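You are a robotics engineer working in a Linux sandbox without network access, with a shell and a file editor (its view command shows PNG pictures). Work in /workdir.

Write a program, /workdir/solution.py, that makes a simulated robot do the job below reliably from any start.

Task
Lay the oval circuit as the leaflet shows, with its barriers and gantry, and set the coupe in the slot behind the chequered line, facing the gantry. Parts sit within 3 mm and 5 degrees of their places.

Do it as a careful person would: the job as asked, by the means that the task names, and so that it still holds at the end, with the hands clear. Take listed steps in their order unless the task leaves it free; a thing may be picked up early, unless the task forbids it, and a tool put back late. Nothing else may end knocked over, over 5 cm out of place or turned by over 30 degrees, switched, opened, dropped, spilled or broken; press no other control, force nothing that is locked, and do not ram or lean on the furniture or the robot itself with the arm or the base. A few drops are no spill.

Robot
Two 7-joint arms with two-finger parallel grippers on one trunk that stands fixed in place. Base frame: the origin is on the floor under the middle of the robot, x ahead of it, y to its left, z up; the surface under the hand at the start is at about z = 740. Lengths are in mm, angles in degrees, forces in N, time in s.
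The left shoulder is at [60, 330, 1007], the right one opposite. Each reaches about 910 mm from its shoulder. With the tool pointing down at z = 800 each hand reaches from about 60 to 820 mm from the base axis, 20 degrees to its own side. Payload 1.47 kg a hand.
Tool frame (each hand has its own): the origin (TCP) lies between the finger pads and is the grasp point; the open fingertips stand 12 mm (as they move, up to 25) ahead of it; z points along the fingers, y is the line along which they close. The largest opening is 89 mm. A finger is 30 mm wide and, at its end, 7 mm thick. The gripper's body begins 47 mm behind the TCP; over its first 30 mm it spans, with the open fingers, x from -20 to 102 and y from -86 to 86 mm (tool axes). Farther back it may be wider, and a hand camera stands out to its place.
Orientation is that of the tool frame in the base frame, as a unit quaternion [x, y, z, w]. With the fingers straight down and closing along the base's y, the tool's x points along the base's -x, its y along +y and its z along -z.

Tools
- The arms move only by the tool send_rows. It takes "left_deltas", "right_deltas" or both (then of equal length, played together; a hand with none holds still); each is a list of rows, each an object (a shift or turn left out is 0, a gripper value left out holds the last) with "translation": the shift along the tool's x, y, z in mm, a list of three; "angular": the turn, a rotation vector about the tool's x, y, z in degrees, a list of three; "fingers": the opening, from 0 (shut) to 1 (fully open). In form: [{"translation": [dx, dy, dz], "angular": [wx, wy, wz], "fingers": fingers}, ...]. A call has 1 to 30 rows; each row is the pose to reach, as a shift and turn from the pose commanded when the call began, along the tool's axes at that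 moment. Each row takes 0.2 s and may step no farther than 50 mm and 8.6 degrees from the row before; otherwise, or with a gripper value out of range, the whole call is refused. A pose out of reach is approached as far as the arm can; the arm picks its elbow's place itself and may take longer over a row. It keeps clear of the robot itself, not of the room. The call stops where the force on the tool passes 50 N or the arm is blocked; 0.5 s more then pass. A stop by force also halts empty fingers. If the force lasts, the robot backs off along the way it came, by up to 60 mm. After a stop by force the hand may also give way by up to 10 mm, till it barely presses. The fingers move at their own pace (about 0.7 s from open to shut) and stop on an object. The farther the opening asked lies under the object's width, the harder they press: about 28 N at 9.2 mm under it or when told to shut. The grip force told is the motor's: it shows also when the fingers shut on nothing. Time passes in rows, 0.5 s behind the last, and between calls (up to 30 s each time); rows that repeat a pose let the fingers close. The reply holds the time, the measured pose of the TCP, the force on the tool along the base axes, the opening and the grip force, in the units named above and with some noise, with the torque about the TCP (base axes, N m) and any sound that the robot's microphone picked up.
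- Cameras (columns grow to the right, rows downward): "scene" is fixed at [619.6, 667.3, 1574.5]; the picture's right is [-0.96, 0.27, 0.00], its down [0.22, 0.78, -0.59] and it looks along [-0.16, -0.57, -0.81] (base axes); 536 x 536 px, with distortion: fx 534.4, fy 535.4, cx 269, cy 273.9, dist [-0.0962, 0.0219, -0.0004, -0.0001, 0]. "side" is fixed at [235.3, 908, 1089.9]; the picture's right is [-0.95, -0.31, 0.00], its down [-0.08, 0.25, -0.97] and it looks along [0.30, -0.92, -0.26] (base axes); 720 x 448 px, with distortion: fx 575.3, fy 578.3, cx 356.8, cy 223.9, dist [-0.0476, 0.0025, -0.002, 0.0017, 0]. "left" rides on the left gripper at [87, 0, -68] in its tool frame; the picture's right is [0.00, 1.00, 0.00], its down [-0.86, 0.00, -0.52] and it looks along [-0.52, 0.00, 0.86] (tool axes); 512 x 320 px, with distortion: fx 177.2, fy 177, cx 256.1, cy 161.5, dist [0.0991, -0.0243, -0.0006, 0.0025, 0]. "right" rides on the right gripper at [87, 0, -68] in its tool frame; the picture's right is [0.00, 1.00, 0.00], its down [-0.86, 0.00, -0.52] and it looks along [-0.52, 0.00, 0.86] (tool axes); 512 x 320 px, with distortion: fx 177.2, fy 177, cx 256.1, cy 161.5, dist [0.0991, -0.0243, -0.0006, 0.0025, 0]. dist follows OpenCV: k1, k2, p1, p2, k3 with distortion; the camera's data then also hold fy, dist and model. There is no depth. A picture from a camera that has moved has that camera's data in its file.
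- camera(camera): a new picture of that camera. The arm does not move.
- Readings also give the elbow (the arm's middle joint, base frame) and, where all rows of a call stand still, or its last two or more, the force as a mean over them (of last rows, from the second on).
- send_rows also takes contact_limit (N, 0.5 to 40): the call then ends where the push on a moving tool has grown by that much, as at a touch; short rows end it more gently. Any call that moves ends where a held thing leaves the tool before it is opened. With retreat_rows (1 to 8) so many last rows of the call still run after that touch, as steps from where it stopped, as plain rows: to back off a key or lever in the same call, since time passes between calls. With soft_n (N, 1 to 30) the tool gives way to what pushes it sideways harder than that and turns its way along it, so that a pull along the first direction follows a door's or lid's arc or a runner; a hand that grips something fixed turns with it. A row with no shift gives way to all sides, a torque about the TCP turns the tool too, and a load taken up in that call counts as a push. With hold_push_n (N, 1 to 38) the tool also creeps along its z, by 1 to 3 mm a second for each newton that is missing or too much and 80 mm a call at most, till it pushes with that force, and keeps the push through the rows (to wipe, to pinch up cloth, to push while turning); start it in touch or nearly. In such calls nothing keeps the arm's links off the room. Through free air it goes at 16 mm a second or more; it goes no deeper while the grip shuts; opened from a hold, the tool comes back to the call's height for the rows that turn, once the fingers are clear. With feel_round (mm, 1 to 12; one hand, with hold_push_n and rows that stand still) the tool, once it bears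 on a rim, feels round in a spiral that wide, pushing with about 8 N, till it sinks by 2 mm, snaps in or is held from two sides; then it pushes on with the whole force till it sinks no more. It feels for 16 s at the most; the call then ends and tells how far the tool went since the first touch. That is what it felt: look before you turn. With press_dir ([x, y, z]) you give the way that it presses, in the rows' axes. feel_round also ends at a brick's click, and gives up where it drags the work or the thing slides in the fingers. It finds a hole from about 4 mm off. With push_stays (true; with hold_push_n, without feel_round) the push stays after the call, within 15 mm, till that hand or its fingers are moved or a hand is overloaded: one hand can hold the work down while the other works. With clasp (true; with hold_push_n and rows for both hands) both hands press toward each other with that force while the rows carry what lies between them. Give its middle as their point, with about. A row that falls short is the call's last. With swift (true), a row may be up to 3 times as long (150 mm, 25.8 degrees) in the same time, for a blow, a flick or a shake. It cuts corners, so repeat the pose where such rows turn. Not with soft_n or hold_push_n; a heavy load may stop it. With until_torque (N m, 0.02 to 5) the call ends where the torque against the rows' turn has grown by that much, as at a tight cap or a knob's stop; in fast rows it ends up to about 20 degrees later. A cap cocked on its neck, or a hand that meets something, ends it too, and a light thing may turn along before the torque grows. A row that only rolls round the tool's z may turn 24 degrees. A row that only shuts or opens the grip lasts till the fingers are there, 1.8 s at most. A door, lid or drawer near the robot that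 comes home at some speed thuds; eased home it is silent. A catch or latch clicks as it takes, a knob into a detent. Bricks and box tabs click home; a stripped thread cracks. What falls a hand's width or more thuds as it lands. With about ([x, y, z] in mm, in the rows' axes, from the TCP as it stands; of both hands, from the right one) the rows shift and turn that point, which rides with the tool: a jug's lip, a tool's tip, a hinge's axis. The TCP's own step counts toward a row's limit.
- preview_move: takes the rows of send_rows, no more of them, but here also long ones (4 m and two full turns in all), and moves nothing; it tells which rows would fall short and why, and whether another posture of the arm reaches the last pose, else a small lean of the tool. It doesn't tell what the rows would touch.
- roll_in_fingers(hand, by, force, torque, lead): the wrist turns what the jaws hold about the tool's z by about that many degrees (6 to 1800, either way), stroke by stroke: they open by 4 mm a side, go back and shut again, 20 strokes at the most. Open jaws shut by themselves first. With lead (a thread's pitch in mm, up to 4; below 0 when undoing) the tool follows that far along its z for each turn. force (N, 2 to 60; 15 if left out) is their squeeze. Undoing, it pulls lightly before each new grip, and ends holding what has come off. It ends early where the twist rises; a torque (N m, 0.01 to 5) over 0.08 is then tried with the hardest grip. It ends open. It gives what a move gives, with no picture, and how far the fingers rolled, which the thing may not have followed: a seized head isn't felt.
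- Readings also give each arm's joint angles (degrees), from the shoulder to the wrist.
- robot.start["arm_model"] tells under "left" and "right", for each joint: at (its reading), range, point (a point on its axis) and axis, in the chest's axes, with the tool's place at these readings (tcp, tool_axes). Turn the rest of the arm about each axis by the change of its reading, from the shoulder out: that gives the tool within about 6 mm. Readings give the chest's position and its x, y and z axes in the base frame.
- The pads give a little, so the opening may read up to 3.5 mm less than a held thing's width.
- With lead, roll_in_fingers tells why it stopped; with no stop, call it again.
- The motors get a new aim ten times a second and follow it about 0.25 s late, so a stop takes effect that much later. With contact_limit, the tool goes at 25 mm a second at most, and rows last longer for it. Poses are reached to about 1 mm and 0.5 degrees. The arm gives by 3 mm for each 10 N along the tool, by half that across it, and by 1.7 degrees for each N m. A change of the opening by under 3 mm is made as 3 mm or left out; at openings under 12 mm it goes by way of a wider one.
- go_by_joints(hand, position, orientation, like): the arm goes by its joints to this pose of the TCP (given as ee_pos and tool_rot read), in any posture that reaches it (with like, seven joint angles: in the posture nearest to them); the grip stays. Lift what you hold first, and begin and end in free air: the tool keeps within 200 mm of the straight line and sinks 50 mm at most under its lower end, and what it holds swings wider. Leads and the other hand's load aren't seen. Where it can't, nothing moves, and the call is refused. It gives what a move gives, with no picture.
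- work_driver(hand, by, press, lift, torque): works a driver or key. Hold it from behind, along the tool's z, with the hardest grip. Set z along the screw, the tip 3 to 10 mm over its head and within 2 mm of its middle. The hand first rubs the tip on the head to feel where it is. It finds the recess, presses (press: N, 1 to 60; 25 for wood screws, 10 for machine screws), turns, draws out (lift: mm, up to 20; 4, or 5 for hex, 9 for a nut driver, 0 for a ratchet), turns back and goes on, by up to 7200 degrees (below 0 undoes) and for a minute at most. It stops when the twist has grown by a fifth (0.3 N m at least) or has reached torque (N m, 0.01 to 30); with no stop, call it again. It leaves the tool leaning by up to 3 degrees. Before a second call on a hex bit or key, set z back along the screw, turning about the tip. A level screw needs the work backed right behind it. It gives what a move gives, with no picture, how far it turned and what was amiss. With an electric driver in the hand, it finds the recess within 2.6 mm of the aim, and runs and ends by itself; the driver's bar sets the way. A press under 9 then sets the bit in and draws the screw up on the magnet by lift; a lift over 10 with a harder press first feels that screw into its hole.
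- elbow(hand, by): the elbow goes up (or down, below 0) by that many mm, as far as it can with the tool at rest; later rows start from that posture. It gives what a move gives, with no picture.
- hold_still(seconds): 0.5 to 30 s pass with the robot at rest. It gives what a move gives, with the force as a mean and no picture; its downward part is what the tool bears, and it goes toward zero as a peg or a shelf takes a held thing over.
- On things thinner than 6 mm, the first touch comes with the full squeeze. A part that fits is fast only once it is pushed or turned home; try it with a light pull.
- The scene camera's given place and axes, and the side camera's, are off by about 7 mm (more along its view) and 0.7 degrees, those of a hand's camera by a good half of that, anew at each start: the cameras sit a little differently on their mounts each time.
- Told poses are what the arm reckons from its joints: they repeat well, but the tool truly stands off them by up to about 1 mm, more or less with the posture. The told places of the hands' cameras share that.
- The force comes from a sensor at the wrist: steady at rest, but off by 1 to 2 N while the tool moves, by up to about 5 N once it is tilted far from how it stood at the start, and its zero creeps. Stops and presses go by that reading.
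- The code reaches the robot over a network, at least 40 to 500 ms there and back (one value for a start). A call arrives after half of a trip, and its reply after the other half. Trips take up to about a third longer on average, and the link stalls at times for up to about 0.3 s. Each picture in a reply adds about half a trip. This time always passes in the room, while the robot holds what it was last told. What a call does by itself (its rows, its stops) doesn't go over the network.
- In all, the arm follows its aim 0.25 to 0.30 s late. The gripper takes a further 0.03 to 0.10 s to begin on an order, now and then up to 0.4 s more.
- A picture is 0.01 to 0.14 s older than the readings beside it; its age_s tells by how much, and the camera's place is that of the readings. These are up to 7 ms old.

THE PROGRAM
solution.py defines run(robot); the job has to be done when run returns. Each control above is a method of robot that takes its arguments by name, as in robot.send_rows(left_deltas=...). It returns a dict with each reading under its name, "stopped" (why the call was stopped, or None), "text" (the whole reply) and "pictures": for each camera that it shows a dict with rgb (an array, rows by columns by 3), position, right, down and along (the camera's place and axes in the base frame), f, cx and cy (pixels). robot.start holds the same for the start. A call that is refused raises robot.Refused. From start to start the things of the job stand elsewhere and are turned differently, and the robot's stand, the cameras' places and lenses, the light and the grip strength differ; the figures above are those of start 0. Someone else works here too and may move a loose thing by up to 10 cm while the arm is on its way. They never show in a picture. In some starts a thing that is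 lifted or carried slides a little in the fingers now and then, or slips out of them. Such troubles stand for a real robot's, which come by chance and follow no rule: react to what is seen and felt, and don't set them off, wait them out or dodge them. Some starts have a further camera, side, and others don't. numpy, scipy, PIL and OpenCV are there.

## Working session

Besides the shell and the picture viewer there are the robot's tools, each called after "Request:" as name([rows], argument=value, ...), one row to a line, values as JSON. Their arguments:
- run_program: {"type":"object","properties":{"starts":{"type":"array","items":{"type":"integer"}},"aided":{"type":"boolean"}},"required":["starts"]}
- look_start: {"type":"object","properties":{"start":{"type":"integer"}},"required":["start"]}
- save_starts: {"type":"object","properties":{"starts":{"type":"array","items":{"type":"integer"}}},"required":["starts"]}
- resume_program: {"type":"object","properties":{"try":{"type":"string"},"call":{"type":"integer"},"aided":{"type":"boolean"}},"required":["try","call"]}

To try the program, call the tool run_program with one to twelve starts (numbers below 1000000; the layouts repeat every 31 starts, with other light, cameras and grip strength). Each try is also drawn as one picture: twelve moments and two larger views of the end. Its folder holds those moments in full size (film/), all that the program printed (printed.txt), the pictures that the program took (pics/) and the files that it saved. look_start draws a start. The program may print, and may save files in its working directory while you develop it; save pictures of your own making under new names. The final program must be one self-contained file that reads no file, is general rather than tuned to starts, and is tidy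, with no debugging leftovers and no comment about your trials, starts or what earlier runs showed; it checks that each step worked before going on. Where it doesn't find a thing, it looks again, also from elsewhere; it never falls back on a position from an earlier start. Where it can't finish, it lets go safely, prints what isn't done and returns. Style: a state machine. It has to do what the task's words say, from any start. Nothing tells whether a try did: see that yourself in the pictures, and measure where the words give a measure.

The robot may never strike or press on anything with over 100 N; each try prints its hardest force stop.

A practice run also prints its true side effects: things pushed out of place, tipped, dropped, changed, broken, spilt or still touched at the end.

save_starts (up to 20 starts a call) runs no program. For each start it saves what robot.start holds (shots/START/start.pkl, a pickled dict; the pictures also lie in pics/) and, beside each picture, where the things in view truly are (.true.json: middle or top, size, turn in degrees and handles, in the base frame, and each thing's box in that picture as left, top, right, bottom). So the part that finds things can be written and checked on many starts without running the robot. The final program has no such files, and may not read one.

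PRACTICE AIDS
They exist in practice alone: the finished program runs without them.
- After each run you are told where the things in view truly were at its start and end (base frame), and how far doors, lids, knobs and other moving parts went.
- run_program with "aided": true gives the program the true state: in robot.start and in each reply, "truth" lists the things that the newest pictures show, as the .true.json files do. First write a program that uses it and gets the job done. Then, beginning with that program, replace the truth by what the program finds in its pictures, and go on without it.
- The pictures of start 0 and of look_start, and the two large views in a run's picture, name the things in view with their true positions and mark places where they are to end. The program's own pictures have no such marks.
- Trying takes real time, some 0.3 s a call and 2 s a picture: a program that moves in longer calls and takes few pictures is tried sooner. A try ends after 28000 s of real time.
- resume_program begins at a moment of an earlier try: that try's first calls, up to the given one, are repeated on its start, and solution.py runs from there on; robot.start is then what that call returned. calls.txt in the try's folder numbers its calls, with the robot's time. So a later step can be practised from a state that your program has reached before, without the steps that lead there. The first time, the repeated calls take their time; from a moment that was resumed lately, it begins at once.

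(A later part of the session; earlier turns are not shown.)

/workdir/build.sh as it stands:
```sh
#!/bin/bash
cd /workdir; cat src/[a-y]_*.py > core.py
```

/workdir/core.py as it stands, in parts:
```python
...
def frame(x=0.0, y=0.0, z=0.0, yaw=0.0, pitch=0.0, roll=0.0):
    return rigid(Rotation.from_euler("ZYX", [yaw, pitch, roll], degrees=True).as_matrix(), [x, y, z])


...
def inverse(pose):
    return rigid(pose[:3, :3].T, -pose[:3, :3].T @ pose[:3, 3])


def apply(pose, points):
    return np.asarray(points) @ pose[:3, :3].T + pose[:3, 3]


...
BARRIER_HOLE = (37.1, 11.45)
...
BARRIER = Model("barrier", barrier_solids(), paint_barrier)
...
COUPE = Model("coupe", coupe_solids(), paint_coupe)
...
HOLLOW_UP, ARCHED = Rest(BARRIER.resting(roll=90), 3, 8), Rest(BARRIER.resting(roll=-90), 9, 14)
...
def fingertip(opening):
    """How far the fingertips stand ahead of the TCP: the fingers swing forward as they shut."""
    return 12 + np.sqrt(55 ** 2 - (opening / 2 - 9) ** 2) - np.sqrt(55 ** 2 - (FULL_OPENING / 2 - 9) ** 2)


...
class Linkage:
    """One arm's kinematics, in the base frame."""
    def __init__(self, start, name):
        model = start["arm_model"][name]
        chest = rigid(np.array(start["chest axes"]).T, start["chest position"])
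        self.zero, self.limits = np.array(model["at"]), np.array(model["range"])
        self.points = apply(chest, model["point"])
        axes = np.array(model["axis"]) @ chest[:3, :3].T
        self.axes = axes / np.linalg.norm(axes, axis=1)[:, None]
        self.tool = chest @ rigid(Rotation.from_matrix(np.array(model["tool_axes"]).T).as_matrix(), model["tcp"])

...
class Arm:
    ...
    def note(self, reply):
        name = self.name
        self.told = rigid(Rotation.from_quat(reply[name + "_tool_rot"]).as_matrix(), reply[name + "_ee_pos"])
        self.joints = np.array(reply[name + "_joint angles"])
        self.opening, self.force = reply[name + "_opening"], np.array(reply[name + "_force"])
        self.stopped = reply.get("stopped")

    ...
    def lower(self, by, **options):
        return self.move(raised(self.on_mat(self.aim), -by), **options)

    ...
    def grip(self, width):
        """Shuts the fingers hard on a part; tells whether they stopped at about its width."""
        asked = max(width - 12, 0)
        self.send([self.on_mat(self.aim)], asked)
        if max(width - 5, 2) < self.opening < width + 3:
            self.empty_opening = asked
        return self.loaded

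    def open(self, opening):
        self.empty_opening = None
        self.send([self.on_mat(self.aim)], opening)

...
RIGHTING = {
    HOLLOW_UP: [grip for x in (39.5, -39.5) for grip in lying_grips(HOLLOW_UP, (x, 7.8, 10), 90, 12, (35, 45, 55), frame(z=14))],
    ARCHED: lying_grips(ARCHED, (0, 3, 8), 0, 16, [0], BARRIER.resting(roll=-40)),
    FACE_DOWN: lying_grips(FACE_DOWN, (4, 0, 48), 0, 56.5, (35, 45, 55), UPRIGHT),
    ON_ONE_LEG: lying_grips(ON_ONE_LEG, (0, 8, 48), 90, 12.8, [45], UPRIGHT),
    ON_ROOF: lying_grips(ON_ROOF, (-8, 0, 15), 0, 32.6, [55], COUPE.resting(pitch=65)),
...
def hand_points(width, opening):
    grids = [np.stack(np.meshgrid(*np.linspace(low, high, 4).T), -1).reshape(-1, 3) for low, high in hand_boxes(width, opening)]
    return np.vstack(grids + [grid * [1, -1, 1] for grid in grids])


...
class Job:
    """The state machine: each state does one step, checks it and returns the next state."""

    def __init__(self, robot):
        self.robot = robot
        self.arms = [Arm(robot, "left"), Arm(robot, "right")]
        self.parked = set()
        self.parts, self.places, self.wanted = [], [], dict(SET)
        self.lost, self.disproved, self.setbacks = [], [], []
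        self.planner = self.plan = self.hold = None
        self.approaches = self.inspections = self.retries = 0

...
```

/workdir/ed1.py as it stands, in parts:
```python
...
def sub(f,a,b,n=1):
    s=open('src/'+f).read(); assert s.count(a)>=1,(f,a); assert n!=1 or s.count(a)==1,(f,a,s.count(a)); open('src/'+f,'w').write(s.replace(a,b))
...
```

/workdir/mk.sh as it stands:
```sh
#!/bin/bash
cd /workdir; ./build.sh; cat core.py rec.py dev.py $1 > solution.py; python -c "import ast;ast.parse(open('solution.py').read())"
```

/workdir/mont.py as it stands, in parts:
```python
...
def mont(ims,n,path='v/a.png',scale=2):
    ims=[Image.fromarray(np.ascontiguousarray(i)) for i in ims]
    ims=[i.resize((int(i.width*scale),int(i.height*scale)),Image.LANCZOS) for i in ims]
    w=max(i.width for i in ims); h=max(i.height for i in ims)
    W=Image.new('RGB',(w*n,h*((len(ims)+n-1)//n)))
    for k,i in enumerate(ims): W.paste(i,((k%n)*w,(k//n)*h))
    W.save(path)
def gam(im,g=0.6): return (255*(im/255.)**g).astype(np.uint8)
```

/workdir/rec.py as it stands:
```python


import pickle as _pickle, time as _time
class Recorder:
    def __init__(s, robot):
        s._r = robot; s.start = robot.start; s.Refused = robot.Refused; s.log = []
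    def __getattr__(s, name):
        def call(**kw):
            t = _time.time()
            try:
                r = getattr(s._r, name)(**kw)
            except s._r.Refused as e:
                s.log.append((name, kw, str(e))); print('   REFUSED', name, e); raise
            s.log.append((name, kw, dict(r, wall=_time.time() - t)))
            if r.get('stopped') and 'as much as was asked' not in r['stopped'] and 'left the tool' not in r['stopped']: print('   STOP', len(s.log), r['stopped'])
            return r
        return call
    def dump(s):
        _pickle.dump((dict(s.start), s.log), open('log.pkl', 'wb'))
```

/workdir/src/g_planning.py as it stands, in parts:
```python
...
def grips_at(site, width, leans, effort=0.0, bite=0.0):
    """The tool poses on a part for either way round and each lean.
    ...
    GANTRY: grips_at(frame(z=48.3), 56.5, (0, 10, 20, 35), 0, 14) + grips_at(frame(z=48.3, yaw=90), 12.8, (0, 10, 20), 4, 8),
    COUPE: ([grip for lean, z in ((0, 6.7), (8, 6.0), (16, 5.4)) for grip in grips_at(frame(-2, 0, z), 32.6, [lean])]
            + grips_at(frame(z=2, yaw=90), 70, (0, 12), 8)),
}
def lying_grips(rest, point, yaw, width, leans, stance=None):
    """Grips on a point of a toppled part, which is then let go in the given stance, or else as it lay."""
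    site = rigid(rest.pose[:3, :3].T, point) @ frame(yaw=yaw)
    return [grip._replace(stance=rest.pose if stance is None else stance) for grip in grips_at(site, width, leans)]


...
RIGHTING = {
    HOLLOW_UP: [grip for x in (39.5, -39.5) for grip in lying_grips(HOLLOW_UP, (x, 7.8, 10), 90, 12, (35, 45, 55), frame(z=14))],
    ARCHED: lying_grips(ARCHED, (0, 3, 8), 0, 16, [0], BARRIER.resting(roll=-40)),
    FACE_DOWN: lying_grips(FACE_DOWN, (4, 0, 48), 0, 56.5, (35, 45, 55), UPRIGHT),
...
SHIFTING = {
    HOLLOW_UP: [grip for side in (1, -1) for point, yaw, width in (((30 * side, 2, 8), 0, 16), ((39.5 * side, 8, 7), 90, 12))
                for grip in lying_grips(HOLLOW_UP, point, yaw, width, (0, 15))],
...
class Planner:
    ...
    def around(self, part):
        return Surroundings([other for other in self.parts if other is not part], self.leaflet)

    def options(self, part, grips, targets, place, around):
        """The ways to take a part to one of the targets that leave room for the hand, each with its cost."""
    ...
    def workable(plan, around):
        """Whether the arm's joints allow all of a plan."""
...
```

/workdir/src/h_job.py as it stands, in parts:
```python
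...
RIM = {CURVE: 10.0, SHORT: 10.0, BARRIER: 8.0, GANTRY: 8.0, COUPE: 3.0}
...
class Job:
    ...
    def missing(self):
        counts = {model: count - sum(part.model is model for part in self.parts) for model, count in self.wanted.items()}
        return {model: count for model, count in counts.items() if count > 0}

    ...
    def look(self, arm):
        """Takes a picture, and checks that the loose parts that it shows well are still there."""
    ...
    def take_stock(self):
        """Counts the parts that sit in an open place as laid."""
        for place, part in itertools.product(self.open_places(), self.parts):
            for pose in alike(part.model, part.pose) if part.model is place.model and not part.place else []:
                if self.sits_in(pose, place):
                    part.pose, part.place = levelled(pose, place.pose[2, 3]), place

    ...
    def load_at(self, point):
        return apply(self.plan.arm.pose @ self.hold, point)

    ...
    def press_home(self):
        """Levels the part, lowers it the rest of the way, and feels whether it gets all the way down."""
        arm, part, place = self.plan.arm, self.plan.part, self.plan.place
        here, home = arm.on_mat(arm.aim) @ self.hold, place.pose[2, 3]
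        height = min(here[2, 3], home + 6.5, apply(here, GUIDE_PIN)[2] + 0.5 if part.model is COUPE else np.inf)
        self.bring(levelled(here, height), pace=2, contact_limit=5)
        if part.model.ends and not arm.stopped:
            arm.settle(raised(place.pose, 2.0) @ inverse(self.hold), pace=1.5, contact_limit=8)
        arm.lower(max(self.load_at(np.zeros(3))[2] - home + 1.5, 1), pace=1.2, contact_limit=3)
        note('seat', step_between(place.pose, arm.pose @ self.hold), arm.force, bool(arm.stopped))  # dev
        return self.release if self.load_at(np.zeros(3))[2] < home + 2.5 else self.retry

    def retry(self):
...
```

```bash
cd /workdir && ./build.sh && cat > g2.py <<'EOF'
from core import *
np.set_printoptions(precision=1,suppress=True)
for g in RIGHTING[HOLLOW_UP]:
    if g.tool[0,3]>0 and g.tool[2,2]<0:
        t=fingertip(g.width); print(g.tool[:3,2].round(2), g.tool[:3,0].round(2), apply(g.tool,[[15,0,t],[-15,0,t]]).ravel(), 'lowest hand', apply(g.tool,hand_points(12,17))[:,2].min())
EOF
python g2.py; python tt.py 018_start19 335 362 barrier | cut -c1-200; ls runs/018_start19/pics | head -3; cat mont.py | head -30
```

```text
[ 0.  -0.6 -0.8] [-0.  -0.8  0.6] [ 39.5   7.8   4.9  39.5  32.4 -12.4] lowest hand -12.353646545265686
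[ 0.  -0.7 -0.7] [-0.  -0.7  0.7] [ 39.5   7.8   9.4  39.5  29.  -11.9] lowest hand -11.85660171779821
[ 0.  -0.8 -0.6] [-0.  -0.6  0.8] [ 39.5   7.8  13.5  39.5  25.  -11. ] lowest hand -11.037280664334878
[ 0.  -0.8 -0.6] [ 0.   0.6 -0.8] [ 39.5  25.  -11.   39.5   7.8  13.5] lowest hand -30.977589413316238
[ 0.  -0.7 -0.7] [ 0.   0.7 -0.7] [ 39.5  29.  -11.9  39.5   7.8   9.4] lowest hand -11.856601717798217
[ 0.  -0.6 -0.8] [ 0.   0.8 -0.6] [ 39.5  32.4 -12.4  39.5   7.8   4.9] lowest hand -12.353646545265693
335 cam [([66, -139, 18], 45, 0), ([64, 140, 18], 135, 0), ([-23, -218, 9], -129, 90), ([-84, -140, 18], -44, 0)]
336 go r 0 [ -72.7 -229.2  158.3] [-103.  -17.   31.] o 16.8 g 0.1 F [0.1, 0.5, -0.3]  
337 cam =
338 se r 13 [ -68.8 -232.1   64.9] [-39. -35.  -0.] o 29.9 g 0.0 F [0.6, 0.5, -0.7]  
339 cam =
340 se r 1 [ -65.  -236.1   57.9] [-39. -35.  -0.] o 29.9 g 0.1 F [0.3, 0.5, -0.3]  
341 se r 5 [ -54.  -244.2   38.7] [-39. -35.  -0.] o 29.9 g 0.1 F [0.6, 0.3, -0.5]  
342 se r 1 [ -54.4 -244.2   38.7] [-39. -35.  -0.] o 0.0 g 22.2 F [0.5, 0.3, -0.3]  
343 se r 1 [ -54.3 -244.2   38.7] [-39. -35.  -0.] o 29.9 g 0.1 F [0.0, 0.6, -0.3]  
344 se r 3 [ -68.7 -232.4   64.3] [-39. -35.  -0.] o 29.9 g 0.1 F [0.1, 0.2, -0.5]  
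345 se r 4 [ -69.6 -232.5  158.7] [-39. -35.  -0.] o 29.9 g 0.0 F [-0.1, 0.3, -0.1]  
346 go r 0 [ -77.1 -225.8  172.9] [-152.   21.   41.] o 29.9 g 0.1 F [0.1, 0.0, -0.4]  
347 cam [([66, -139, 18], 45, 0), ([64, 140, 18], 135, 0), ([-24, -219, 9], -111, 90), ([-84, -140, 18], -44, 0)]
348 go r 0 [ -24.2 -217.9  135.4] [35. -0.  0.] o 29.9 g 0.1 F [0.0, 0.5, -0.4]  
349 cam =
350 go r 0 [ -23.  -218.8  135.6] [110.   0.   0.] o 29.9 g 0.0 F [0.1, 0.4, -0.5]  
351 cam =
352 go r 0 [ -72.9 -242.4  172.8] [-133.   21.   41.] o 29.9 g 0.0 F [0.3, 0.6, -0.4]  
353 cam =
354 se r 13 [ -68.3 -244.6   59.5] [159.  45.  -0.] o 29.9 g 0.1 F [0.1, 0.5, -0.3]  
355 cam =
356 se r 1 [ -62.1 -246.3   54.7] [158.  45.  -0.] o 29.9 g 0.0 F [0.4, 0.6, -0.3]  
357 se r 5 [ -45.9 -252.5   38.1] [158.  45.  -0.] o 29.9 g 0.1 F [0.2, 0.6, -0.5]  
358 se r 1 [ -46.1 -252.1   38.2] [158.  45.  -0.] o 9.3 g 27.9 F [-0.1, 0.3, -0.1]  
359 se r 26 [ -41.  -259.3   52.3] [103. -28.  -0.] o 9.3 g 28.0 F [0.5, 0.3, -0.7]  
360 se r 8 [ -39.6 -261.    51.8] [ 90. -45.  -0.] o 9.3 g 28.1 F [0.2, 0.2, -0.6]  
361 se r 2 [ -39.5 -261.1   38.8] [ 90. -45.  -0.] o 9.3 g 27.9 F [0.1, 0.1, -0.5]  
362 se r 7 [ -40.  -260.8   28.8] [ 90. -45.  -0.] o 9.3 g 28.6 F [0.0, 0.4, -0.3]  
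000_left.json
000_left.png
000_right.json
from geo import *
import sys
def mont(ims,n,path='v/a.png',scale=2):
    ims=[Image.fromarray(np.ascontiguousarray(i)) for i in ims]
    ims=[i.resize((int(i.width*scale),int(i.height*scale)),Image.LANCZOS) for i in ims]
    w=max(i.width for i in ims); h=max(i.height for i in ims)
    W=Image.new('RGB',(w*n,h*((len(ims)+n-1)//n)))
    for k,i in enumerate(ims): W.paste(i,((k%n)*w,(k//n)*h))
    W.save(path)
def gam(im,g=0.6): return (255*(im/255.)**g).astype(np.uint8)
```

```bash
cd /workdir && cat rr.py | head -40; cat > g3.py <<'EOF'
import pickle
from mont import *
ims=[]
for run,calls in (('018_start17',(353,363,388)),('018_start19',(339,355))):
    s,log=pickle.load(open(f'runs/{run}/log.pkl','rb'))
    for c in calls:
        p=list(log[c-1][2]['pictures'].values())[0]['rgb']
        ims.append(gam(p[110:270,156:356],0.8))
mont(ims,3,'v/a.png',3)
EOF
python g3.py
```

```text
"""rebuild recorded views of a run"""
from off import *
MODELS={m.name:m for m in (CURVE,SHORT,TERMINAL,BARRIER,GANTRY,COUPE)}
class Run:
    def __init__(s,name):
        s.name=name; d='runs/'+name
        s.start,s.log=pickle.load(open(d+'/log.pkl','rb')); s.records=pickle.load(open(d+'/records.pkl','rb')); s.searches=pickle.load(open(d+'/searches.pkl','rb'))
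    def view(s,rec):
        (call,name,mount,opening,cal),pose=rec
        v=View(s.log[call-1][2]['pictures'][name]); hide_fingers(v,mount,opening,2 if cal else 12); balance(v); v.pose=pose; v.call=call; v.truth=s.log[call-1][2].get('truth')
        return v
    def parts(s,rec):
        out=[]
        for n,p,*pl in rec:
            q=Part(MODELS[n],p); q.place=pl[0] if pl else None; out.append(q)
        return out
def crop(v,point,r=45,px=500):
    c=v.pixels(np.array([point]))[0]; k=r*v.lens[0]/np.linalg.norm(np.array(point)-v.pose[:3,3])
    M=np.array([[px/2/k,0,px/2-c[0]*px/2/k],[0,px/2/k,px/2-c[1]*px/2/k]])
    return gam(np.clip(cv2.warpAffine(v.image,M,(px,px),flags=cv2.INTER_CUBIC),0,255),.8)
```

View /workdir/v/a.png

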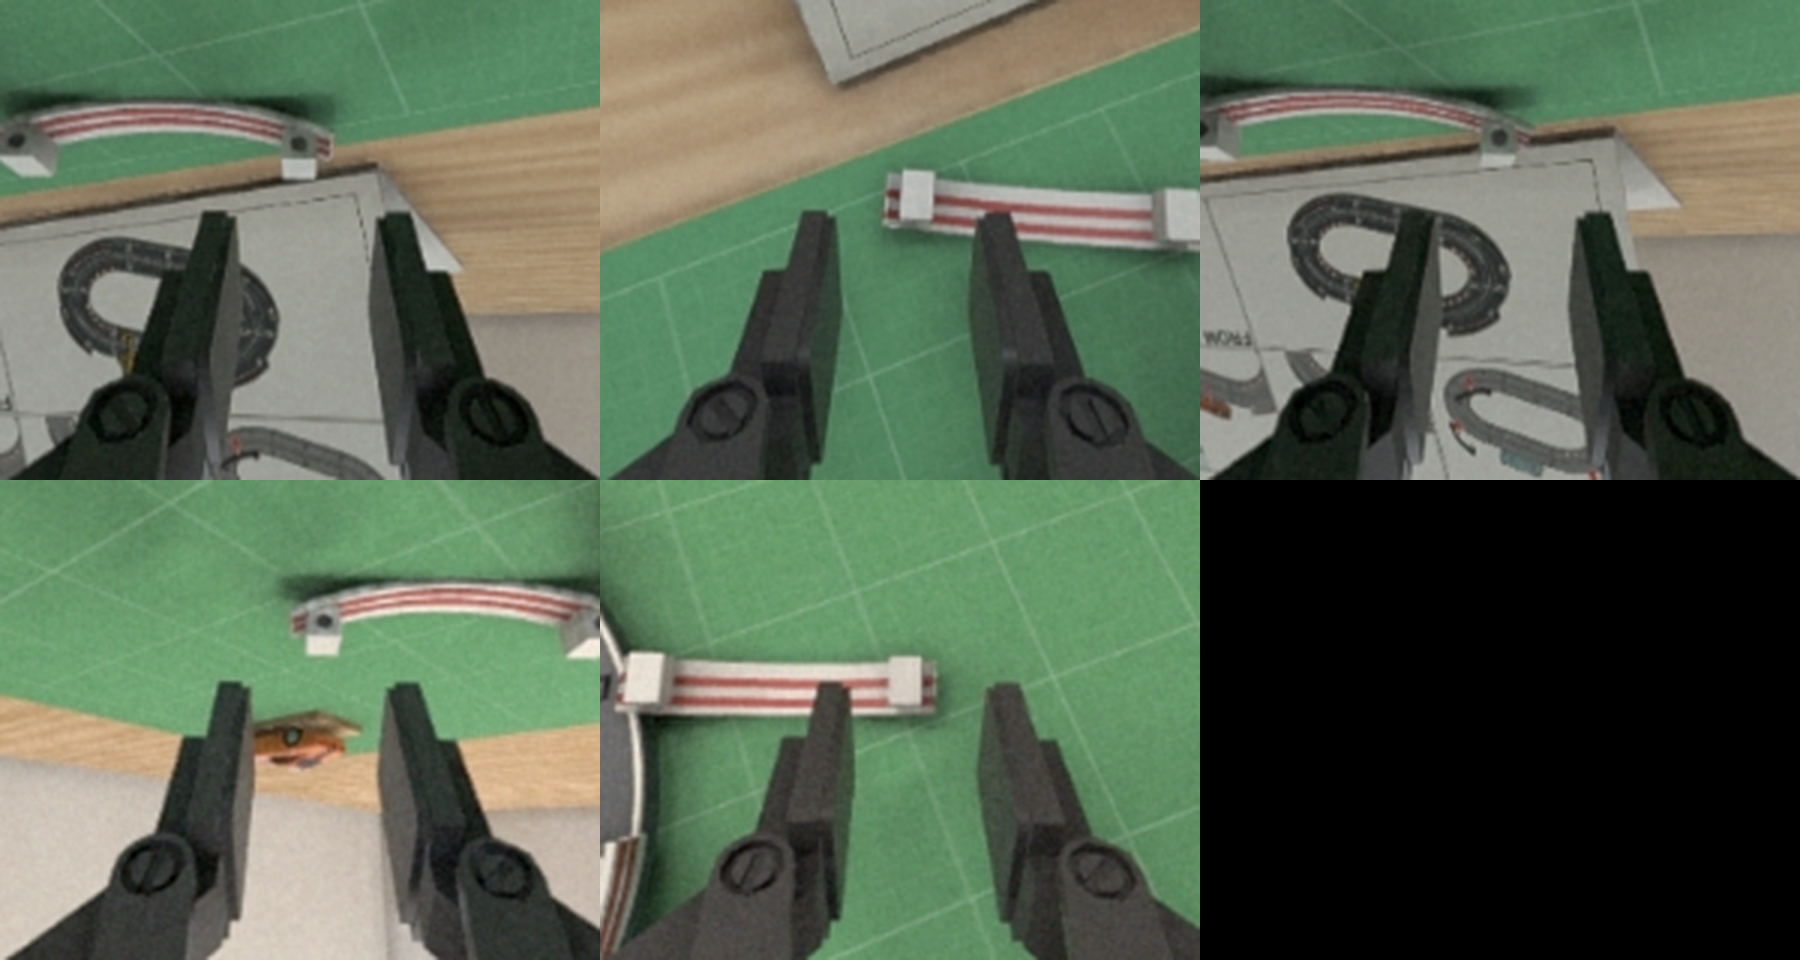

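```bash
cd /workdir && cat ed1.py | head -20; python - <<'EOF'
import re
p='src/g_planning.py'; s=open(p).read()
old="""    COUPE: ([grip for lean, z in ((0, 6.7), (8, 6.0), (16, 5.4)) for grip in grips_at(frame(-2, 0, z), 32.6, [lean])]
"""
new="""    # Fingers that point slightly toward the coupe's tail would come down on its rear wheels.
    COUPE: ([grip for lean, z in ((0, 6.7), (8, 6.0), (16, 5.4)) for grip in grips_at(frame(-2, 0, z), 32.6, [lean])
             if not -0.2 < grip.tool[0, 2] < -0.1]
"""
assert old in s; open(p,'w').write(s.replace(old,new))
p='src/h_job.py'; s=open(p).read()
old="""        return self.release if self.load_at(np.zeros(3))[2] < home + 2.5 else self.retry
"""
new="""        return self.release if self.load_at(np.zeros(3))[2] - home < min(RIM[part.model] - 0.5, 3.5) else self.retry
"""
assert old in s; open(p,'w').write(s.replace(old,new))
EOF
cat > ex8.py <<'EOF'

def _variant(lean, zc, y, x, width):
    out = []
    for sx in (1, -1):
        for g in lying_grips(HOLLOW_UP, (sx * x, y, 10), 90, width, [lean]):
            if g.tool[2, 2] < 0:
                c = apply(g.tool, [[15, 0, fingertip(width)], [-15, 0, fingertip(width)]]); c = c[c[:, 1].argmin()]
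                t = frame(z=zc - c[2]) @ g.tool
                out.append(g._replace(tool=t, entry=t))
    return out
VARS = [(lean, zc, y, x, w) for rep in range(2) for y, x, w in ((6.5, 39.5, 12), (8, 39.5, 12), (11, 37.1, 10)) for zc in (11, 7, 3) for lean in (35, 45)]
class DevJob(Job):
    k = -1
    def choose(self):
        if self.missing(): return self.look_for_missing
        self.take_stock()
        parts = [p for p in self.parts if p.model is BARRIER and p.rest is HOLLOW_UP]
        if not parts or self.k >= len(VARS) - 1: return self.finish
        part = parts[0]; self.k += 1; grips = _variant(*VARS[self.k]); self.setbacks = []
        grips = [grips[i] for i in np.random.default_rng(self.k).permutation(len(grips))]
        opts = [p for c, p in self.planner.options(part, grips, [part.pose @ inverse(HOLLOW_UP.pose)], None, self.planner.around(part)) if c < 40 and self.planner.workable(p, self.planner.around(part))]
        note('VAR', VARS[self.k], len(opts))
        if not opts: return self.choose
        self.plan = opts[0]
        return self.approach
    def carry(self):
        arm = self.plan.arm
        print('VAR', VARS[self.k], 'held', arm.opening); arm.lower(-15); arm.look(); print('    lifted', arm.opening); arm.lower(15, pace=4, contact_limit=4)
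        return self.release
    def setback(self, reason):
        print('VAR', VARS[self.k], reason, self.plan.arm.opening)
_init = Linkage.__init__
def _li(self, start, name):
    if 'arm_model' not in start: start = _pickle.load(open('/workdir/runs/018_start19/log.pkl', 'rb'))[0]
    _init(self, start, name)
Linkage.__init__ = _li
EOF
./mk.sh ex8.py; grep -n -E '^ *(333|334|335|336)[ :.]' runs/018_start19/calls.txt | cut -c1-200
```

```text
import re
def sub(f,a,b,n=1):
    s=open('src/'+f).read(); assert s.count(a)>=1,(f,a); assert n!=1 or s.count(a)==1,(f,a,s.count(a)); open('src/'+f,'w').write(s.replace(a,b))
def between(f,a,b,new):
    s=open('src/'+f).read(); i=s.index(a); j=s.index(b,i) if b else len(s); open('src/'+f,'w').write(s[:i]+new+s[j:])
333:333 608.9 s camera
334:334 612.4 s send_rows
335:335 612.7 s camera
336:336 618.0 s go_by_joints
```

```bash
cd /workdir && python - <<'EOF'
import pickle
s=pickle.load(open('runs/018_start19/log.pkl','rb'))[0]
t=open('ex8.py').read()
t=t[:t.index('_init = Linkage')]
t=t.replace("    k = -1\n","""    k = -1
    def __init__(self, robot):
        pics = {}
        for name in ('scene', 'left', 'right'):
            r = robot.camera(camera=name); pics[name] = r['pictures'][name]
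        robot.start = dict(_START, **dict(r, pictures=pics))
        Job.__init__(self, robot)
""")
t="\n_START = "+repr({k:s[k] for k in ('arm_model','chest axes','chest position')})+"\n"+t
open('ex8.py','w').write(t)
EOF
./mk.sh ex8.py; grep -c array ex8.py
```

```text
0
```

Request:
resume_program(try="018_start19", call=335, aided=true)

```text
start 19: the program crashed; ended at 614 s after 3 calls; force stops 0; side effects: none; picture: runs/019_start19/film.png
truly, at the start (base frame, mm): curved track piece middle [475.0, -341.0, 755.0], turned -90.0 degrees; crash barrier middle [731.0, -215.0, 754.0], turned -90.0 degrees; curved track piece middle [518.0, 343.0, 755.0], turned -103.0 degrees; crash barrier middle [730.0, 165.0, 754.0], turned -90.0 degrees; curved track piece middle [571.0, -341.0, 755.0], turned -90.0 degrees; crash barrier middle [747.0, -412.0, 754.0], turned 115.0 degrees; curved track piece middle [522.0, 100.0, 755.0], turned 77.0 degrees; crash barrier middle [730.0, 310.0, 754.0], turned -90.0 degrees; short track piece middle [644.0, 257.0, 751.0], turned -63.0 degrees; short track piece middle [439.0, -185.0, 751.0], turned 62.0 degrees; start gantry middle [680.0, 360.0, 774.0], turned -21.0 degrees; racing coupe middle [665.0, -391.0, 759.0], turned -90.0 degrees; circuit work board middle [590.0, -25.0, 745.0], turned -90.0 degrees; terminal track middle [682.0, -25.0, 758.0], turned -90.0 degrees
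truly, at the end (base frame, mm): curved track piece middle [526.0, 93.0, 755.0], turned -135.0 degrees; crash barrier middle [656.0, -164.0, 764.0], turned 45.0 degrees; curved track piece middle [632.0, 94.0, 755.0], turned 135.0 degrees; crash barrier middle [654.0, 115.0, 764.0], turned 135.0 degrees; curved track piece middle [528.0, -144.0, 755.0], turned -44.0 degrees; crash barrier middle [567.0, -243.0, 755.0], turned -129.0 degrees; curved track piece middle [634.0, -142.0, 755.0], turned 45.0 degrees; crash barrier middle [506.0, -165.0, 764.0], turned -44.0 degrees; short track piece middle [495.0, 8.0, 751.0], turned -90.0 degrees; short track piece middle [495.0, -58.0, 751.0], turned 90.0 degrees; start gantry middle [680.0, 360.0, 774.0], turned -21.0 degrees; racing coupe middle [665.0, -391.0, 759.0], turned -90.0 degrees; circuit work board middle [590.0, -25.0, 745.0], turned -90.0 degrees; terminal track middle [682.0, -25.0, 758.0], turned -90.0 degrees; circuit leaflet middle [904.0, 19.0, 873.0], turned -81.0 degrees
Traceback (most recent call last):
  File "solution.py", line 2040, in run
    (DevJob if 'DevJob' in globals() else Job)(robot).run()
    ~~~~~~~~~~~~~~~~~~~~~~~~~~~~~~~~~~~~~~~~~~^^^^^^^
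  File "solution.py", line 2066, in __init__
    Job.__init__(self, robot)
    ~~~~~~~~~~~~^^^^^^^^^^^^^
  File "solution.py", line 1490, in __init__
    self.arms = [Arm(robot, "left"), Arm(robot, "right")]
                 ~~~^^^^^^^^^^^^^^^
  File "solution.py", line 913, in __init__
    self.note(robot.start)
    ~~~~~~~~~^^^^^^^^^^^^^
  File "solution.py", line 925, in note
    self.told = rigid(Rotation.from_quat(reply[name + "_tool_rot"]).as_matrix(), reply[name + "_ee_pos"])
                                         ~~~~~^^^^^^^^^^^^^^^^^^^^
KeyError: 'left_tool_rot'
```

```bash
cd /workdir && python - <<'EOF'
t=open('ex8.py').read()
t=t.replace("pics = {}\n","pics, r = {}, {}\n").replace("r = robot.camera(camera=name); pics","r.update(robot.camera(camera=name)); pics")
open('ex8.py','w').write(t)
EOF
./mk.sh ex8.py
```

```text
(no output)
```

Request:
resume_program(try="018_start19", call=335, aided=true)

```text
start 19: the program crashed; ended at 614 s after 3 calls; force stops 0; side effects: none; picture: runs/020_start19/film.png
truly, at the start (base frame, mm): curved track piece middle [475.0, -341.0, 755.0], turned -90.0 degrees; crash barrier middle [731.0, -215.0, 754.0], turned -90.0 degrees; curved track piece middle [518.0, 343.0, 755.0], turned -103.0 degrees; crash barrier middle [730.0, 165.0, 754.0], turned -90.0 degrees; curved track piece middle [571.0, -341.0, 755.0], turned -90.0 degrees; crash barrier middle [747.0, -412.0, 754.0], turned 115.0 degrees; curved track piece middle [522.0, 100.0, 755.0], turned 77.0 degrees; crash barrier middle [730.0, 310.0, 754.0], turned -90.0 degrees; short track piece middle [644.0, 257.0, 751.0], turned -63.0 degrees; short track piece middle [439.0, -185.0, 751.0], turned 62.0 degrees;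 start gantry middle [680.0, 360.0, 774.0], turned -21.0 degrees; racing coupe middle [665.0, -391.0, 759.0], turned -90.0 degrees; circuit work board middle [590.0, -25.0, 745.0], turned -90.0 degrees; terminal track middle [682.0, -25.0, 758.0], turned -90.0 degrees
truly, at the end (base frame, mm): curved track piece middle [526.0, 93.0, 755.0], turned -135.0 degrees; crash barrier middle [656.0, -164.0, 764.0], turned 45.0 degrees; curved track piece middle [632.0, 94.0, 755.0], turned 135.0 degrees; crash barrier middle [654.0, 115.0, 764.0], turned 135.0 degrees; curved track piece middle [528.0, -144.0, 755.0], turned -44.0 degrees; crash barrier middle [567.0, -243.0, 755.0], turned -129.0 degrees; curved track piece middle [634.0, -142.0, 755.0], turned 45.0 degrees; crash barrier middle [506.0, -165.0, 764.0], turned -44.0 degrees; short track piece middle [495.0, 8.0, 751.0], turned -90.0 degrees; short track piece middle [495.0, -58.0, 751.0], turned 90.0 degrees; start gantry middle [680.0, 360.0, 774.0], turned -21.0 degrees; racing coupe middle [665.0, -391.0, 759.0], turned -90.0 degrees; circuit work board middle [590.0, -25.0, 745.0], turned -90.0 degrees; terminal track middle [682.0, -25.0, 758.0], turned -90.0 degrees; circuit leaflet middle [904.0, 19.0, 873.0], turned -81.0 degrees
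Traceback (most recent call last):
  File "solution.py", line 2040, in run
    (DevJob if 'DevJob' in globals() else Job)(robot).run()
    ~~~~~~~~~~~~~~~~~~~~~~~~~~~~~~~~~~~~~~~~~~^^^^^^^
  File "solution.py", line 2066, in __init__
    Job.__init__(self, robot)
    ~~~~~~~~~~~~^^^^^^^^^^^^^
  File "solution.py", line 1490, in __init__
    self.arms = [Arm(robot, "left"), Arm(robot, "right")]
                 ~~~^^^^^^^^^^^^^^^
  File "solution.py", line 913, in __init__
    self.note(robot.start)
    ~~~~~~~~~^^^^^^^^^^^^^
  File "solution.py", line 925, in note
    self.told = rigid(Rotation.from_quat(reply[name + "_tool_rot"]).as_matrix(), reply[name + "_ee_pos"])
                                         ~~~~~^^^^^^^^^^^^^^^^^^^^
KeyError: 'left_tool_rot'
```

```bash
cd /workdir && python - <<'EOF'
import pickle
s,log=pickle.load(open('runs/020_start19/log.pkl','rb'))
print(list(s)); print([list(r) for _,_,r in log])
s,log=pickle.load(open('runs/018_start19/log.pkl','rb'))
print(list(log[333][2])); print(list(log[335][2]))
EOF
```

```text
['arm_model', 'chest axes', 'chest position', 'stopped', 'text', 'taken', 'truth', 'pictures']
[['stopped', 'text', 'taken', 'truth', 'pictures', 'wall'], ['stopped', 'text', 'taken', 'truth', 'pictures', 'wall'], ['stopped', 'text', 'taken', 'truth', 'pictures', 'wall']]
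['stopped', 'text', 't', 'left_ee_pos', 'left_tool_rot', 'left_force', 'left_moment', 'left_opening', 'left_gripper_force', 'left_joint angles', 'left_elbow', 'right_ee_pos', 'right_tool_rot', 'right_force', 'right_moment', 'right_opening', 'right_gripper_force', 'right_joint angles', 'right_elbow', "right joints allow a turn about the tool's z of", 'chest position', 'chest axes', 'truth', 'pictures', 'wall']
['stopped', 'text', 't', 'left_ee_pos', 'left_tool_rot', 'left_force', 'left_moment', 'left_opening', 'left_gripper_force', 'left_joint angles', 'left_elbow', 'right_ee_pos', 'right_tool_rot', 'right_force', 'right_moment', 'right_opening', 'right_gripper_force', 'right_joint angles', 'right_elbow', 'chest position', 'chest axes', 'truth', 'pictures', 'wall']
```

```bash
cd /workdir && sed -i 's/pics, r = {}, {}/pics, r = {}, dict(robot.hold_still(seconds=0.5))/' ex8.py && ./mk.sh ex8.py
```

```text
(no output)
```

Request:
resume_program(try="018_start19", call=335, aided=true)

```text
start 19: the program ran to its end; ended at 1771 s after 584 calls; force stops 0; side effects: none; picture: runs/021_start19/film.png
truly, at the start (base frame, mm): curved track piece middle [475.0, -341.0, 755.0], turned -90.0 degrees; crash barrier middle [731.0, -215.0, 754.0], turned -90.0 degrees; curved track piece middle [518.0, 343.0, 755.0], turned -103.0 degrees; crash barrier middle [730.0, 165.0, 754.0], turned -90.0 degrees; curved track piece middle [571.0, -341.0, 755.0], turned -90.0 degrees; crash barrier middle [747.0, -412.0, 754.0], turned 115.0 degrees; curved track piece middle [522.0, 100.0, 755.0], turned 77.0 degrees; crash barrier middle [730.0, 310.0, 754.0], turned -90.0 degrees; short track piece middle [644.0, 257.0, 751.0], turned -63.0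 degrees; short track piece middle [439.0, -185.0, 751.0], turned 62.0 degrees; start gantry middle [680.0, 360.0, 774.0], turned -21.0 degrees; racing coupe middle [665.0, -391.0, 759.0], turned -90.0 degrees; circuit work board middle [590.0, -25.0, 745.0], turned -90.0 degrees; terminal track middle [682.0, -25.0, 758.0], turned -90.0 degrees
truly, at the end (base frame, mm): curved track piece middle [526.0, 93.0, 755.0], turned -135.0 degrees; crash barrier middle [656.0, -164.0, 764.0], turned 45.0 degrees; curved track piece middle [632.0, 94.0, 755.0], turned 135.0 degrees; crash barrier middle [654.0, 115.0, 764.0], turned 135.0 degrees; curved track piece middle [528.0, -143.0, 755.0], turned -44.0 degrees; crash barrier middle [567.0, -233.0, 756.0], turned -118.0 degrees; curved track piece middle [634.0, -142.0, 755.0], turned 45.0 degrees; crash barrier middle [506.0, -164.0, 764.0], turned -44.0 degrees; short track piece middle [495.0, 8.0, 751.0], turned -90.0 degrees; short track piece middle [495.0, -57.0, 751.0], turned 90.0 degrees; start gantry middle [680.0, 360.0, 774.0], turned -21.0 degrees; racing coupe middle [665.0, -391.0, 759.0], turned -90.0 degrees
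Not found: curve
Not found: barrier
VAR (35, 11, 6.5, 39.5, 12) held 14.5
    lifted 14.5
VAR (45, 11, 6.5, 39.5, 12) held 9.6
    lifted 9.6
VAR (35, 7, 6.5, 39.5, 12) held 13.3
    lifted 13.3
VAR (45, 7, 6.5, 39.5, 12) held 9.6
    lifted 9.3
VAR (35, 3, 6.5, 39.5, 12) held 14.5
    lifted 14.5
VAR (45, 3, 6.5, 39.5, 12) the fingers did not get hold of it 0.0
VAR (35, 11, 8, 39.5, 12) held 9.3
    lifted 9.3
VAR (45, 11, 8, 39.5, 12) the fingers did not get hold of it 0.0
VAR (35, 7, 8, 39.5, 12) held 9.3
    lifted 9.3
VAR (45, 7, 8, 39.5, 12) held 9.6
    lifted 9.6
VAR (35, 3, 8, 39.5, 12) held 9.6
    lifted 9.3
VAR (45, 3, 8, 39.5, 12) held 9.3
    lifted 9.3
VAR (45, 7, 11, 37.1, 10) held 9.3
    lifted 9.3
VAR (35, 3, 11, 37.1, 10) held 9.3
    lifted 9.3
VAR (45, 3, 11, 37.1, 10) held 9.3
    lifted 9.3
VAR (35, 11, 6.5, 39.5, 12) held 13.3
    lifted 13.3
VAR (35, 7, 6.5, 39.5, 12) held 9.3
    lifted 9.3
VAR (45, 7, 6.5, 39.5, 12) held 14.5
    lifted 14.5
VAR (35, 3, 6.5, 39.5, 12) held 14.5
    lifted 14.5
VAR (35, 11, 8, 39.5, 12) held 9.6
    lifted 9.6
VAR (45, 11, 8, 39.5, 12) held 9.6
    lifted 9.3
VAR (35, 7, 8, 39.5, 12) held 9.3
    lifted 9.3
VAR (35, 3, 8, 39.5, 12) held 9.6
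    lifted 9.3
VAR (45, 3, 8, 39.5, 12) held 9.3
    lifted 9.3
VAR (35, 11, 11, 37.1, 10) held 9.3
    lifted 9.3
VAR (45, 11, 11, 37.1, 10) held 9.3
    lifted 9.3
VAR (35, 7, 11, 37.1, 10) held 9.3
    lifted 9.3
VAR (45, 7, 11, 37.1, 10) held 9.3
    lifted 9.3
VAR (35, 3, 11, 37.1, 10) held 9.3
    lifted 9.3
VAR (45, 3, 11, 37.1, 10) held 9.3
    lifted 9.3
Not done: near right curve, near left curve, right short straight, left short straight, far right barrier, far left barrier, near right barrier, near left barrier, gantry, coupe
```

```bash
cd /workdir && python - <<'EOF'
from ed1 import *
sub('g_planning.py',"""    HOLLOW_UP: [grip for x in (39.5, -39.5) for grip in lying_grips(HOLLOW_UP, (x, 7.8, 10), 90, 12, (35, 45, 55), frame(z=14))],
""","""    HOLLOW_UP: [grip for side in (1, -1) for lean, z in ((35, 6), (45, 9), (55, 11))
                for grip in lying_grips(HOLLOW_UP, (side * BARRIER_HOLE[0], 11, z), 90, 9.5, [lean], frame(z=17))],
""")
sub('g_planning.py',"((39.5 * side, 8, 7), 90, 12))","((37.1 * side, 11, 7), 90, 9.5))")
EOF
./mk.sh; cat p1.py p3.py | head -70
```

```text
from off import *
import core
def setup(k):
    R=type('R',(),{})(); R.start=pickle.load(open(f'shots/{k}/start.pkl','rb'))
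    arms=[Arm(R,n) for n in('left','right')]
    TT=things(k); T,b=truth_parts(TT)
    for a in arms: a.mat=frame(b[0],b[1],746)
    parts=[Part(m,P) for m,P,t in T]
    for p in parts:
        if p.model is COUPE: p.pose[2,3]+=3
    if not any(p.model is TERMINAL for p in parts): parts.append(Part(TERMINAL,frame(75,0,0,-90)))
    term=[p for p in parts if p.model is TERMINAL][0]; term.place=Place('t',TERMINAL,term.pose)
    mid={15:0,17:20}.get(k)
    return arms,parts,circuit_places(term.pose),((-310,310) if mid is None else (mid-232,mid+232))
def word(plan):
    lean=tilt_of(plan.grip.tool@DOWN)
    return '%s%s%s%s'%(plan.arm.name[0].upper(),plan.part.model.name[:2],'' if plan.place else '>',('%d'%round(lean)) if lean>1 else '')+('t' if plan.opening-plan.grip.width<10 else '')+('/' if plan.grip.entry is not plan.grip.tool else '')+('o' if plan.grip.effort-(lean/12)**2>0.1 else '')
def sim(k):
    arms,parts,places,leaf=setup(k); P=Planner(arms,parts,leaf,lambda p:0); out=[]; t=time.time()
    for i,pl in enumerate(places):
        if not any(p.model is pl.model and p.place is None for p in parts): out.append('MISSING'); continue
        for tries in range(6):
            plan=P.next_carry(pl,[apply(q.pose,q.model.cloud) for q in places[i:]])
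            if plan is None: out.append('FAIL:'+pl.name); break
            out.append(word(plan))
            plan.part.pose=plan.target; plan.part.place=plan.place
            if plan.place: break
        else: out.append('LOOP')
    print(k,np.int32(arms[0].mat[:2,3]),' '.join(out),round(time.time()-t,1),flush=True)
if __name__=='__main__':
    for k in (range(31) if len(sys.argv)<2 else map(int,sys.argv[1].split(','))): sim(k)
from p1 import *
NAMES={HOLLOW_UP:'hollow',ARCHED:'arched',FACE_DOWN:'face',ON_ONE_LEG:'leg',ON_ROOF:'roof',ON_SIDE[1]:'side+',ON_SIDE[-1]:'side-'}
rng=np.random.default_rng(int(sys.argv[1]))
for it in range(int(sys.argv[2])):
    k=int(rng.integers(31)); arms,parts,places,leaf=setup(k)
    rest=list(NAMES)[it%7] if len(sys.argv)<4 else [r for r in NAMES if NAMES[r]==sys.argv[3]][0]
    model=[m for m in LOOKS if rest in LOOKS[m].rests][0]
    n={BARRIER:6+int(rng.integers(4)),GANTRY:10,COUPE:11}[model]
    for pl in places[:n]:
        c=[p for p in parts if p.model is pl.model and not p.place]
        if c: c[0].pose,c[0].place=pl.pose,pl
    c=[p for p in parts if p.model is model and not p.place]
    if not c: continue
    part=c[0]; others=[p for p in parts if p is not part]; tree=cKDTree(np.vstack([p.cloud for p in others])[:,:2])
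    while True:
        part.pose=frame(rng.uniform(-130,150),rng.uniform(-330,330),0,rng.uniform(0,360))@rest.pose
        d=tree.query(part.cloud[:,:2])[0].min()
        if 3<d<25: break
    P=Planner(arms,parts,leaf,lambda p:0); t=time.time(); out=[]; at=six(part.pose@inverse(rest.pose))[[0,1,3]].round()
    for _ in range(3):
        cost,plan=P.aside(part,[])
        if not plan: out.append('FAIL'); break
        out.append('%s c%.0f t%.0f/%.0f o%.0f %s'%(plan.arm.name[0],cost,tilt_of(part.pose@plan.grip.entry@DOWN),tilt_of(plan.target@plan.grip.tool@DOWN),plan.opening,six(plan.target)[:2].round()))
        part.pose=plan.target
        if tilt_of(part.pose)<75: break
    print(k,int(arms[0].mat[0,3]),NAMES[rest],at,'d%.0f'%d,' > '.join(out),'%.0fs'%(time.time()-t),flush=True)
```

```bash
cd /workdir && nproc && sed -i "s/,ON_SIDE\[1\]:'side+',ON_SIDE\[-1\]:'side-'//; s/it%7/it%5/" p3.py && (export OMP_NUM_THREADS=1; for g in 0,1,2,3,4,5,6,7 8,9,10,11,12,13,14,15 16,17,18,19,20,21,22,23 24,25,26,27,28,29,30; do python p1.py $g > v/p1_${g%%,*}.txt 2>&1 & done; wait; cat v/p1_0.txt v/p1_8.txt v/p1_16.txt v/p1_24.txt; python p3.py 1 12 hollow)
```

```text
2
0 [540  25] Rcu Lcu Rsh> Rcu Lsh> Lcu Rsh Lsht Rba Lba Lba Rba> Lba Lga Rco 14.0
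1 [590 -25] Rcu Lcu Lsh> Rcu Rcu Lsh Lsht Rba Lba Rba Lba Lga10 Rco 8.2
2 [540  75] Rsh> Rcu Lcu Rcu Lcu Rsh Lsh Rba Lba Rba Lba Lga Rco 9.7
3 [540 -75] Rsh> Rcu Lcu Rcu Rcu Rsh Lsh Rba Lba Rbat Lba Lga10 Rco 10.2
4 [590  25] Rcu Lcu Rsh> Rcu Lsh> Lcu Rsh Lsh Rba Lba Rba Lba Lga10 Rco16 7.5
5 [490  75] Rsh> Rcu Lsh> Lcu Rcu Lcu Rsh Lsht Rba Lba Rba Lba Lga Rco 11.2
6 [490 -25] Rcu Lcu Rsh> Rcu Lsh> Lcu Rsh Lsh Rba Lba Rba Lba Lga Rco 7.3
7 [540  75] Rcu Lcu Rcu Lcu Rsh Lsh Rba Lba Rba Lba Lga Rco 3.3
8 [590  75] Rcu Lcu Rsh> Rcu Lsh> Lcu Rsh Lsht Rba10 Lba Lba Lba12/o Lga Rco16 9.0
9 [590  75] Rba>10 Rcu Lcu Rsh> Rcu Lcu Rsh Rsh Rba Lba Rba Lba Lga Rco16 8.0
10 [640 125] Rcu10 Lcu Rcu Lcu Rsh Lsht Rba12/o Lba/o Rba12/o Lba12t/o Lga10 Rco> Lco 6.8
11 [490  25] Rsh> Rcu Lcu Rcu Lcu10o Rsh Lsh Rba Lba Rba Lbat Lga Rco 12.0
12 [590 125] Rcu Lcu Rcu Lcu Lsh Lsh Rba Lba Lba Lba20 Lga Rco> Lco 8.3
13 [590  75] Rcu Lcu Rsh> Rcu Lsh>t Lcu Lsht Rsh10t Rba10 Lba Rba Lbao Lga Rco16 9.2
14 [540  75] Rsh> Rcu Lsh> Lcu Rcu Lcut Rsh Lsh Lba Lbao Rba Lba12/o Lga Rco 11.3
15 [590 -75] Rcu Lcu Rcu Lcu Rsh Lsh Rba Lba10 Rba Lba10 Lga20 Rco 4.7
16 [540 -75] Rcu Lsh> Lcu Rsh> Rcu Lcu Rsh Lsh Rba Lba Rba Lbat Lga10 Rco 9.2
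17 [640 125] Rsh> Rcu10 Lsh> Lcu Rcu Lcu Rsh Lsh Rba12/o Lba/o Rba20 Lba12/o Lga10 Rco> Lco 8.3
18 [490 -25] Rsh> Rcu Lcu Rcu Lsh> Rcu Rsh Lsht Rba Lba Rba Lba Lga Rco 10.5
19 [590 -25] Rcu Lcu Rcu Rcu Rsh Lsh Rba Lba Rba10 Lba Lga10 Rco 7.1
20 [490  75] Rsh> Rcu Lcu Rcu Rcu> Lcu Rsh Lsh Rba Lba Rba Lba Lga Rco 10.5
21 [590  75] Rcu Lcu Rcu Lcu Rsh Lsht Rba Lba Lba Lba12/o Lga Rco16 6.5
22 [590 -75] Rsh> Rcu Lsh> Lcu Rcu Lcu Rsh Lsh Rba Lba Rba Lbat Lga20 Rco 8.3
23 [640 -75] Rcu Rsh> Lcu Rcu Lcu Rsh Rsht Rba/o Lba10 Rba/o Lba10 Lga> Rga Rco16 6.6
24 [640  75] Rcu Lsh> Lcu Rcu Lcu Rsh Lsht Rba12/o Lba/o Rba/o Lba10to Lga10 Rco> Lco8 28.1
25 [490 -25] Rsh> Rcu Lcu Rcu Lsh> Lcu Rsh Lsht Rba Lba Rba Lba Lga Rco 8.4
26 [590 125] Lcu Lsh>10 Lcu Rsh> Rcu Lcu Lsh10t Lsh10t Rba Lba Lba Lba12/o Lga Rco> Lco 11.1
27 [590 -25] Rsh> Rcu Lsh> Lcu Rcu Lcu Lsh Rsh Rba Lba Rba Lba20to Lga10 Rco 31.9
28 [590  25] Rcu Lcu Rcu Lsh> Lcu Rsh Lsh Rba Lba Rba Lba Lga10 Rco16 3.4
29 [540 125] Lcu Lcu Rsh> Lcu Rcu> Lcu Lsh Lsh10t Rba Lba Rba Lba Lga Rco> Lcot 6.6
30 [540  75] Lcu Lsh> Lcu Lsh> Rcu Rcu> Lcu Lsh Lsht Rba Lba Rba Lba Lga Rco 5.5
14 540 hollow [-15.  33.  10.] d6 r c14 t35/55 o28 [0. 0.] 5s
26 590 hollow [ 127. -304. -170.] d8 r c15 t35/55 o28 [  25. -275.] 2s
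27 590 hollow [  90. -204.  -71.] d7 r c14 t35/55 o28 [ 125. -250.] 5s
11 490 hollow [-128.   96. -101.] d9 r c14 t35/55 o28 [-100. -300.] 1s
12 590 hollow [  35. -314. -118.] d23 r c14 t35/55 o28 [   0. -325.] 4s
14 540 hollow [ 103. -289.  -63.] d18 r c14 t35/55 o28 [ 125. -250.] 3s
14 540 hollow [ 47. 205. 123.] d17 l c15 t35/55 o28 [ 75. 225.] 2s
29 540 hollow [ -2.  57. -58.] d19 l c14 t35/55 o28 [-75. 200.] 3s
21 590 hollow [-28. -34. 132.] d8 l c14 t35/55 o28 [  0. -25.] 2s
4 590 hollow [  11. -319.  178.] d12 r c13 t35/55 o28 [   0. -225.] 3s
18 490 hollow [   4. -246.   80.] d24 r c14 t35/55 o28 [   0. -250.] 3s
4 590 hollow [-121. -207. -117.] d21 r c14 t35/55 o28 [-125. -225.] 2s
```

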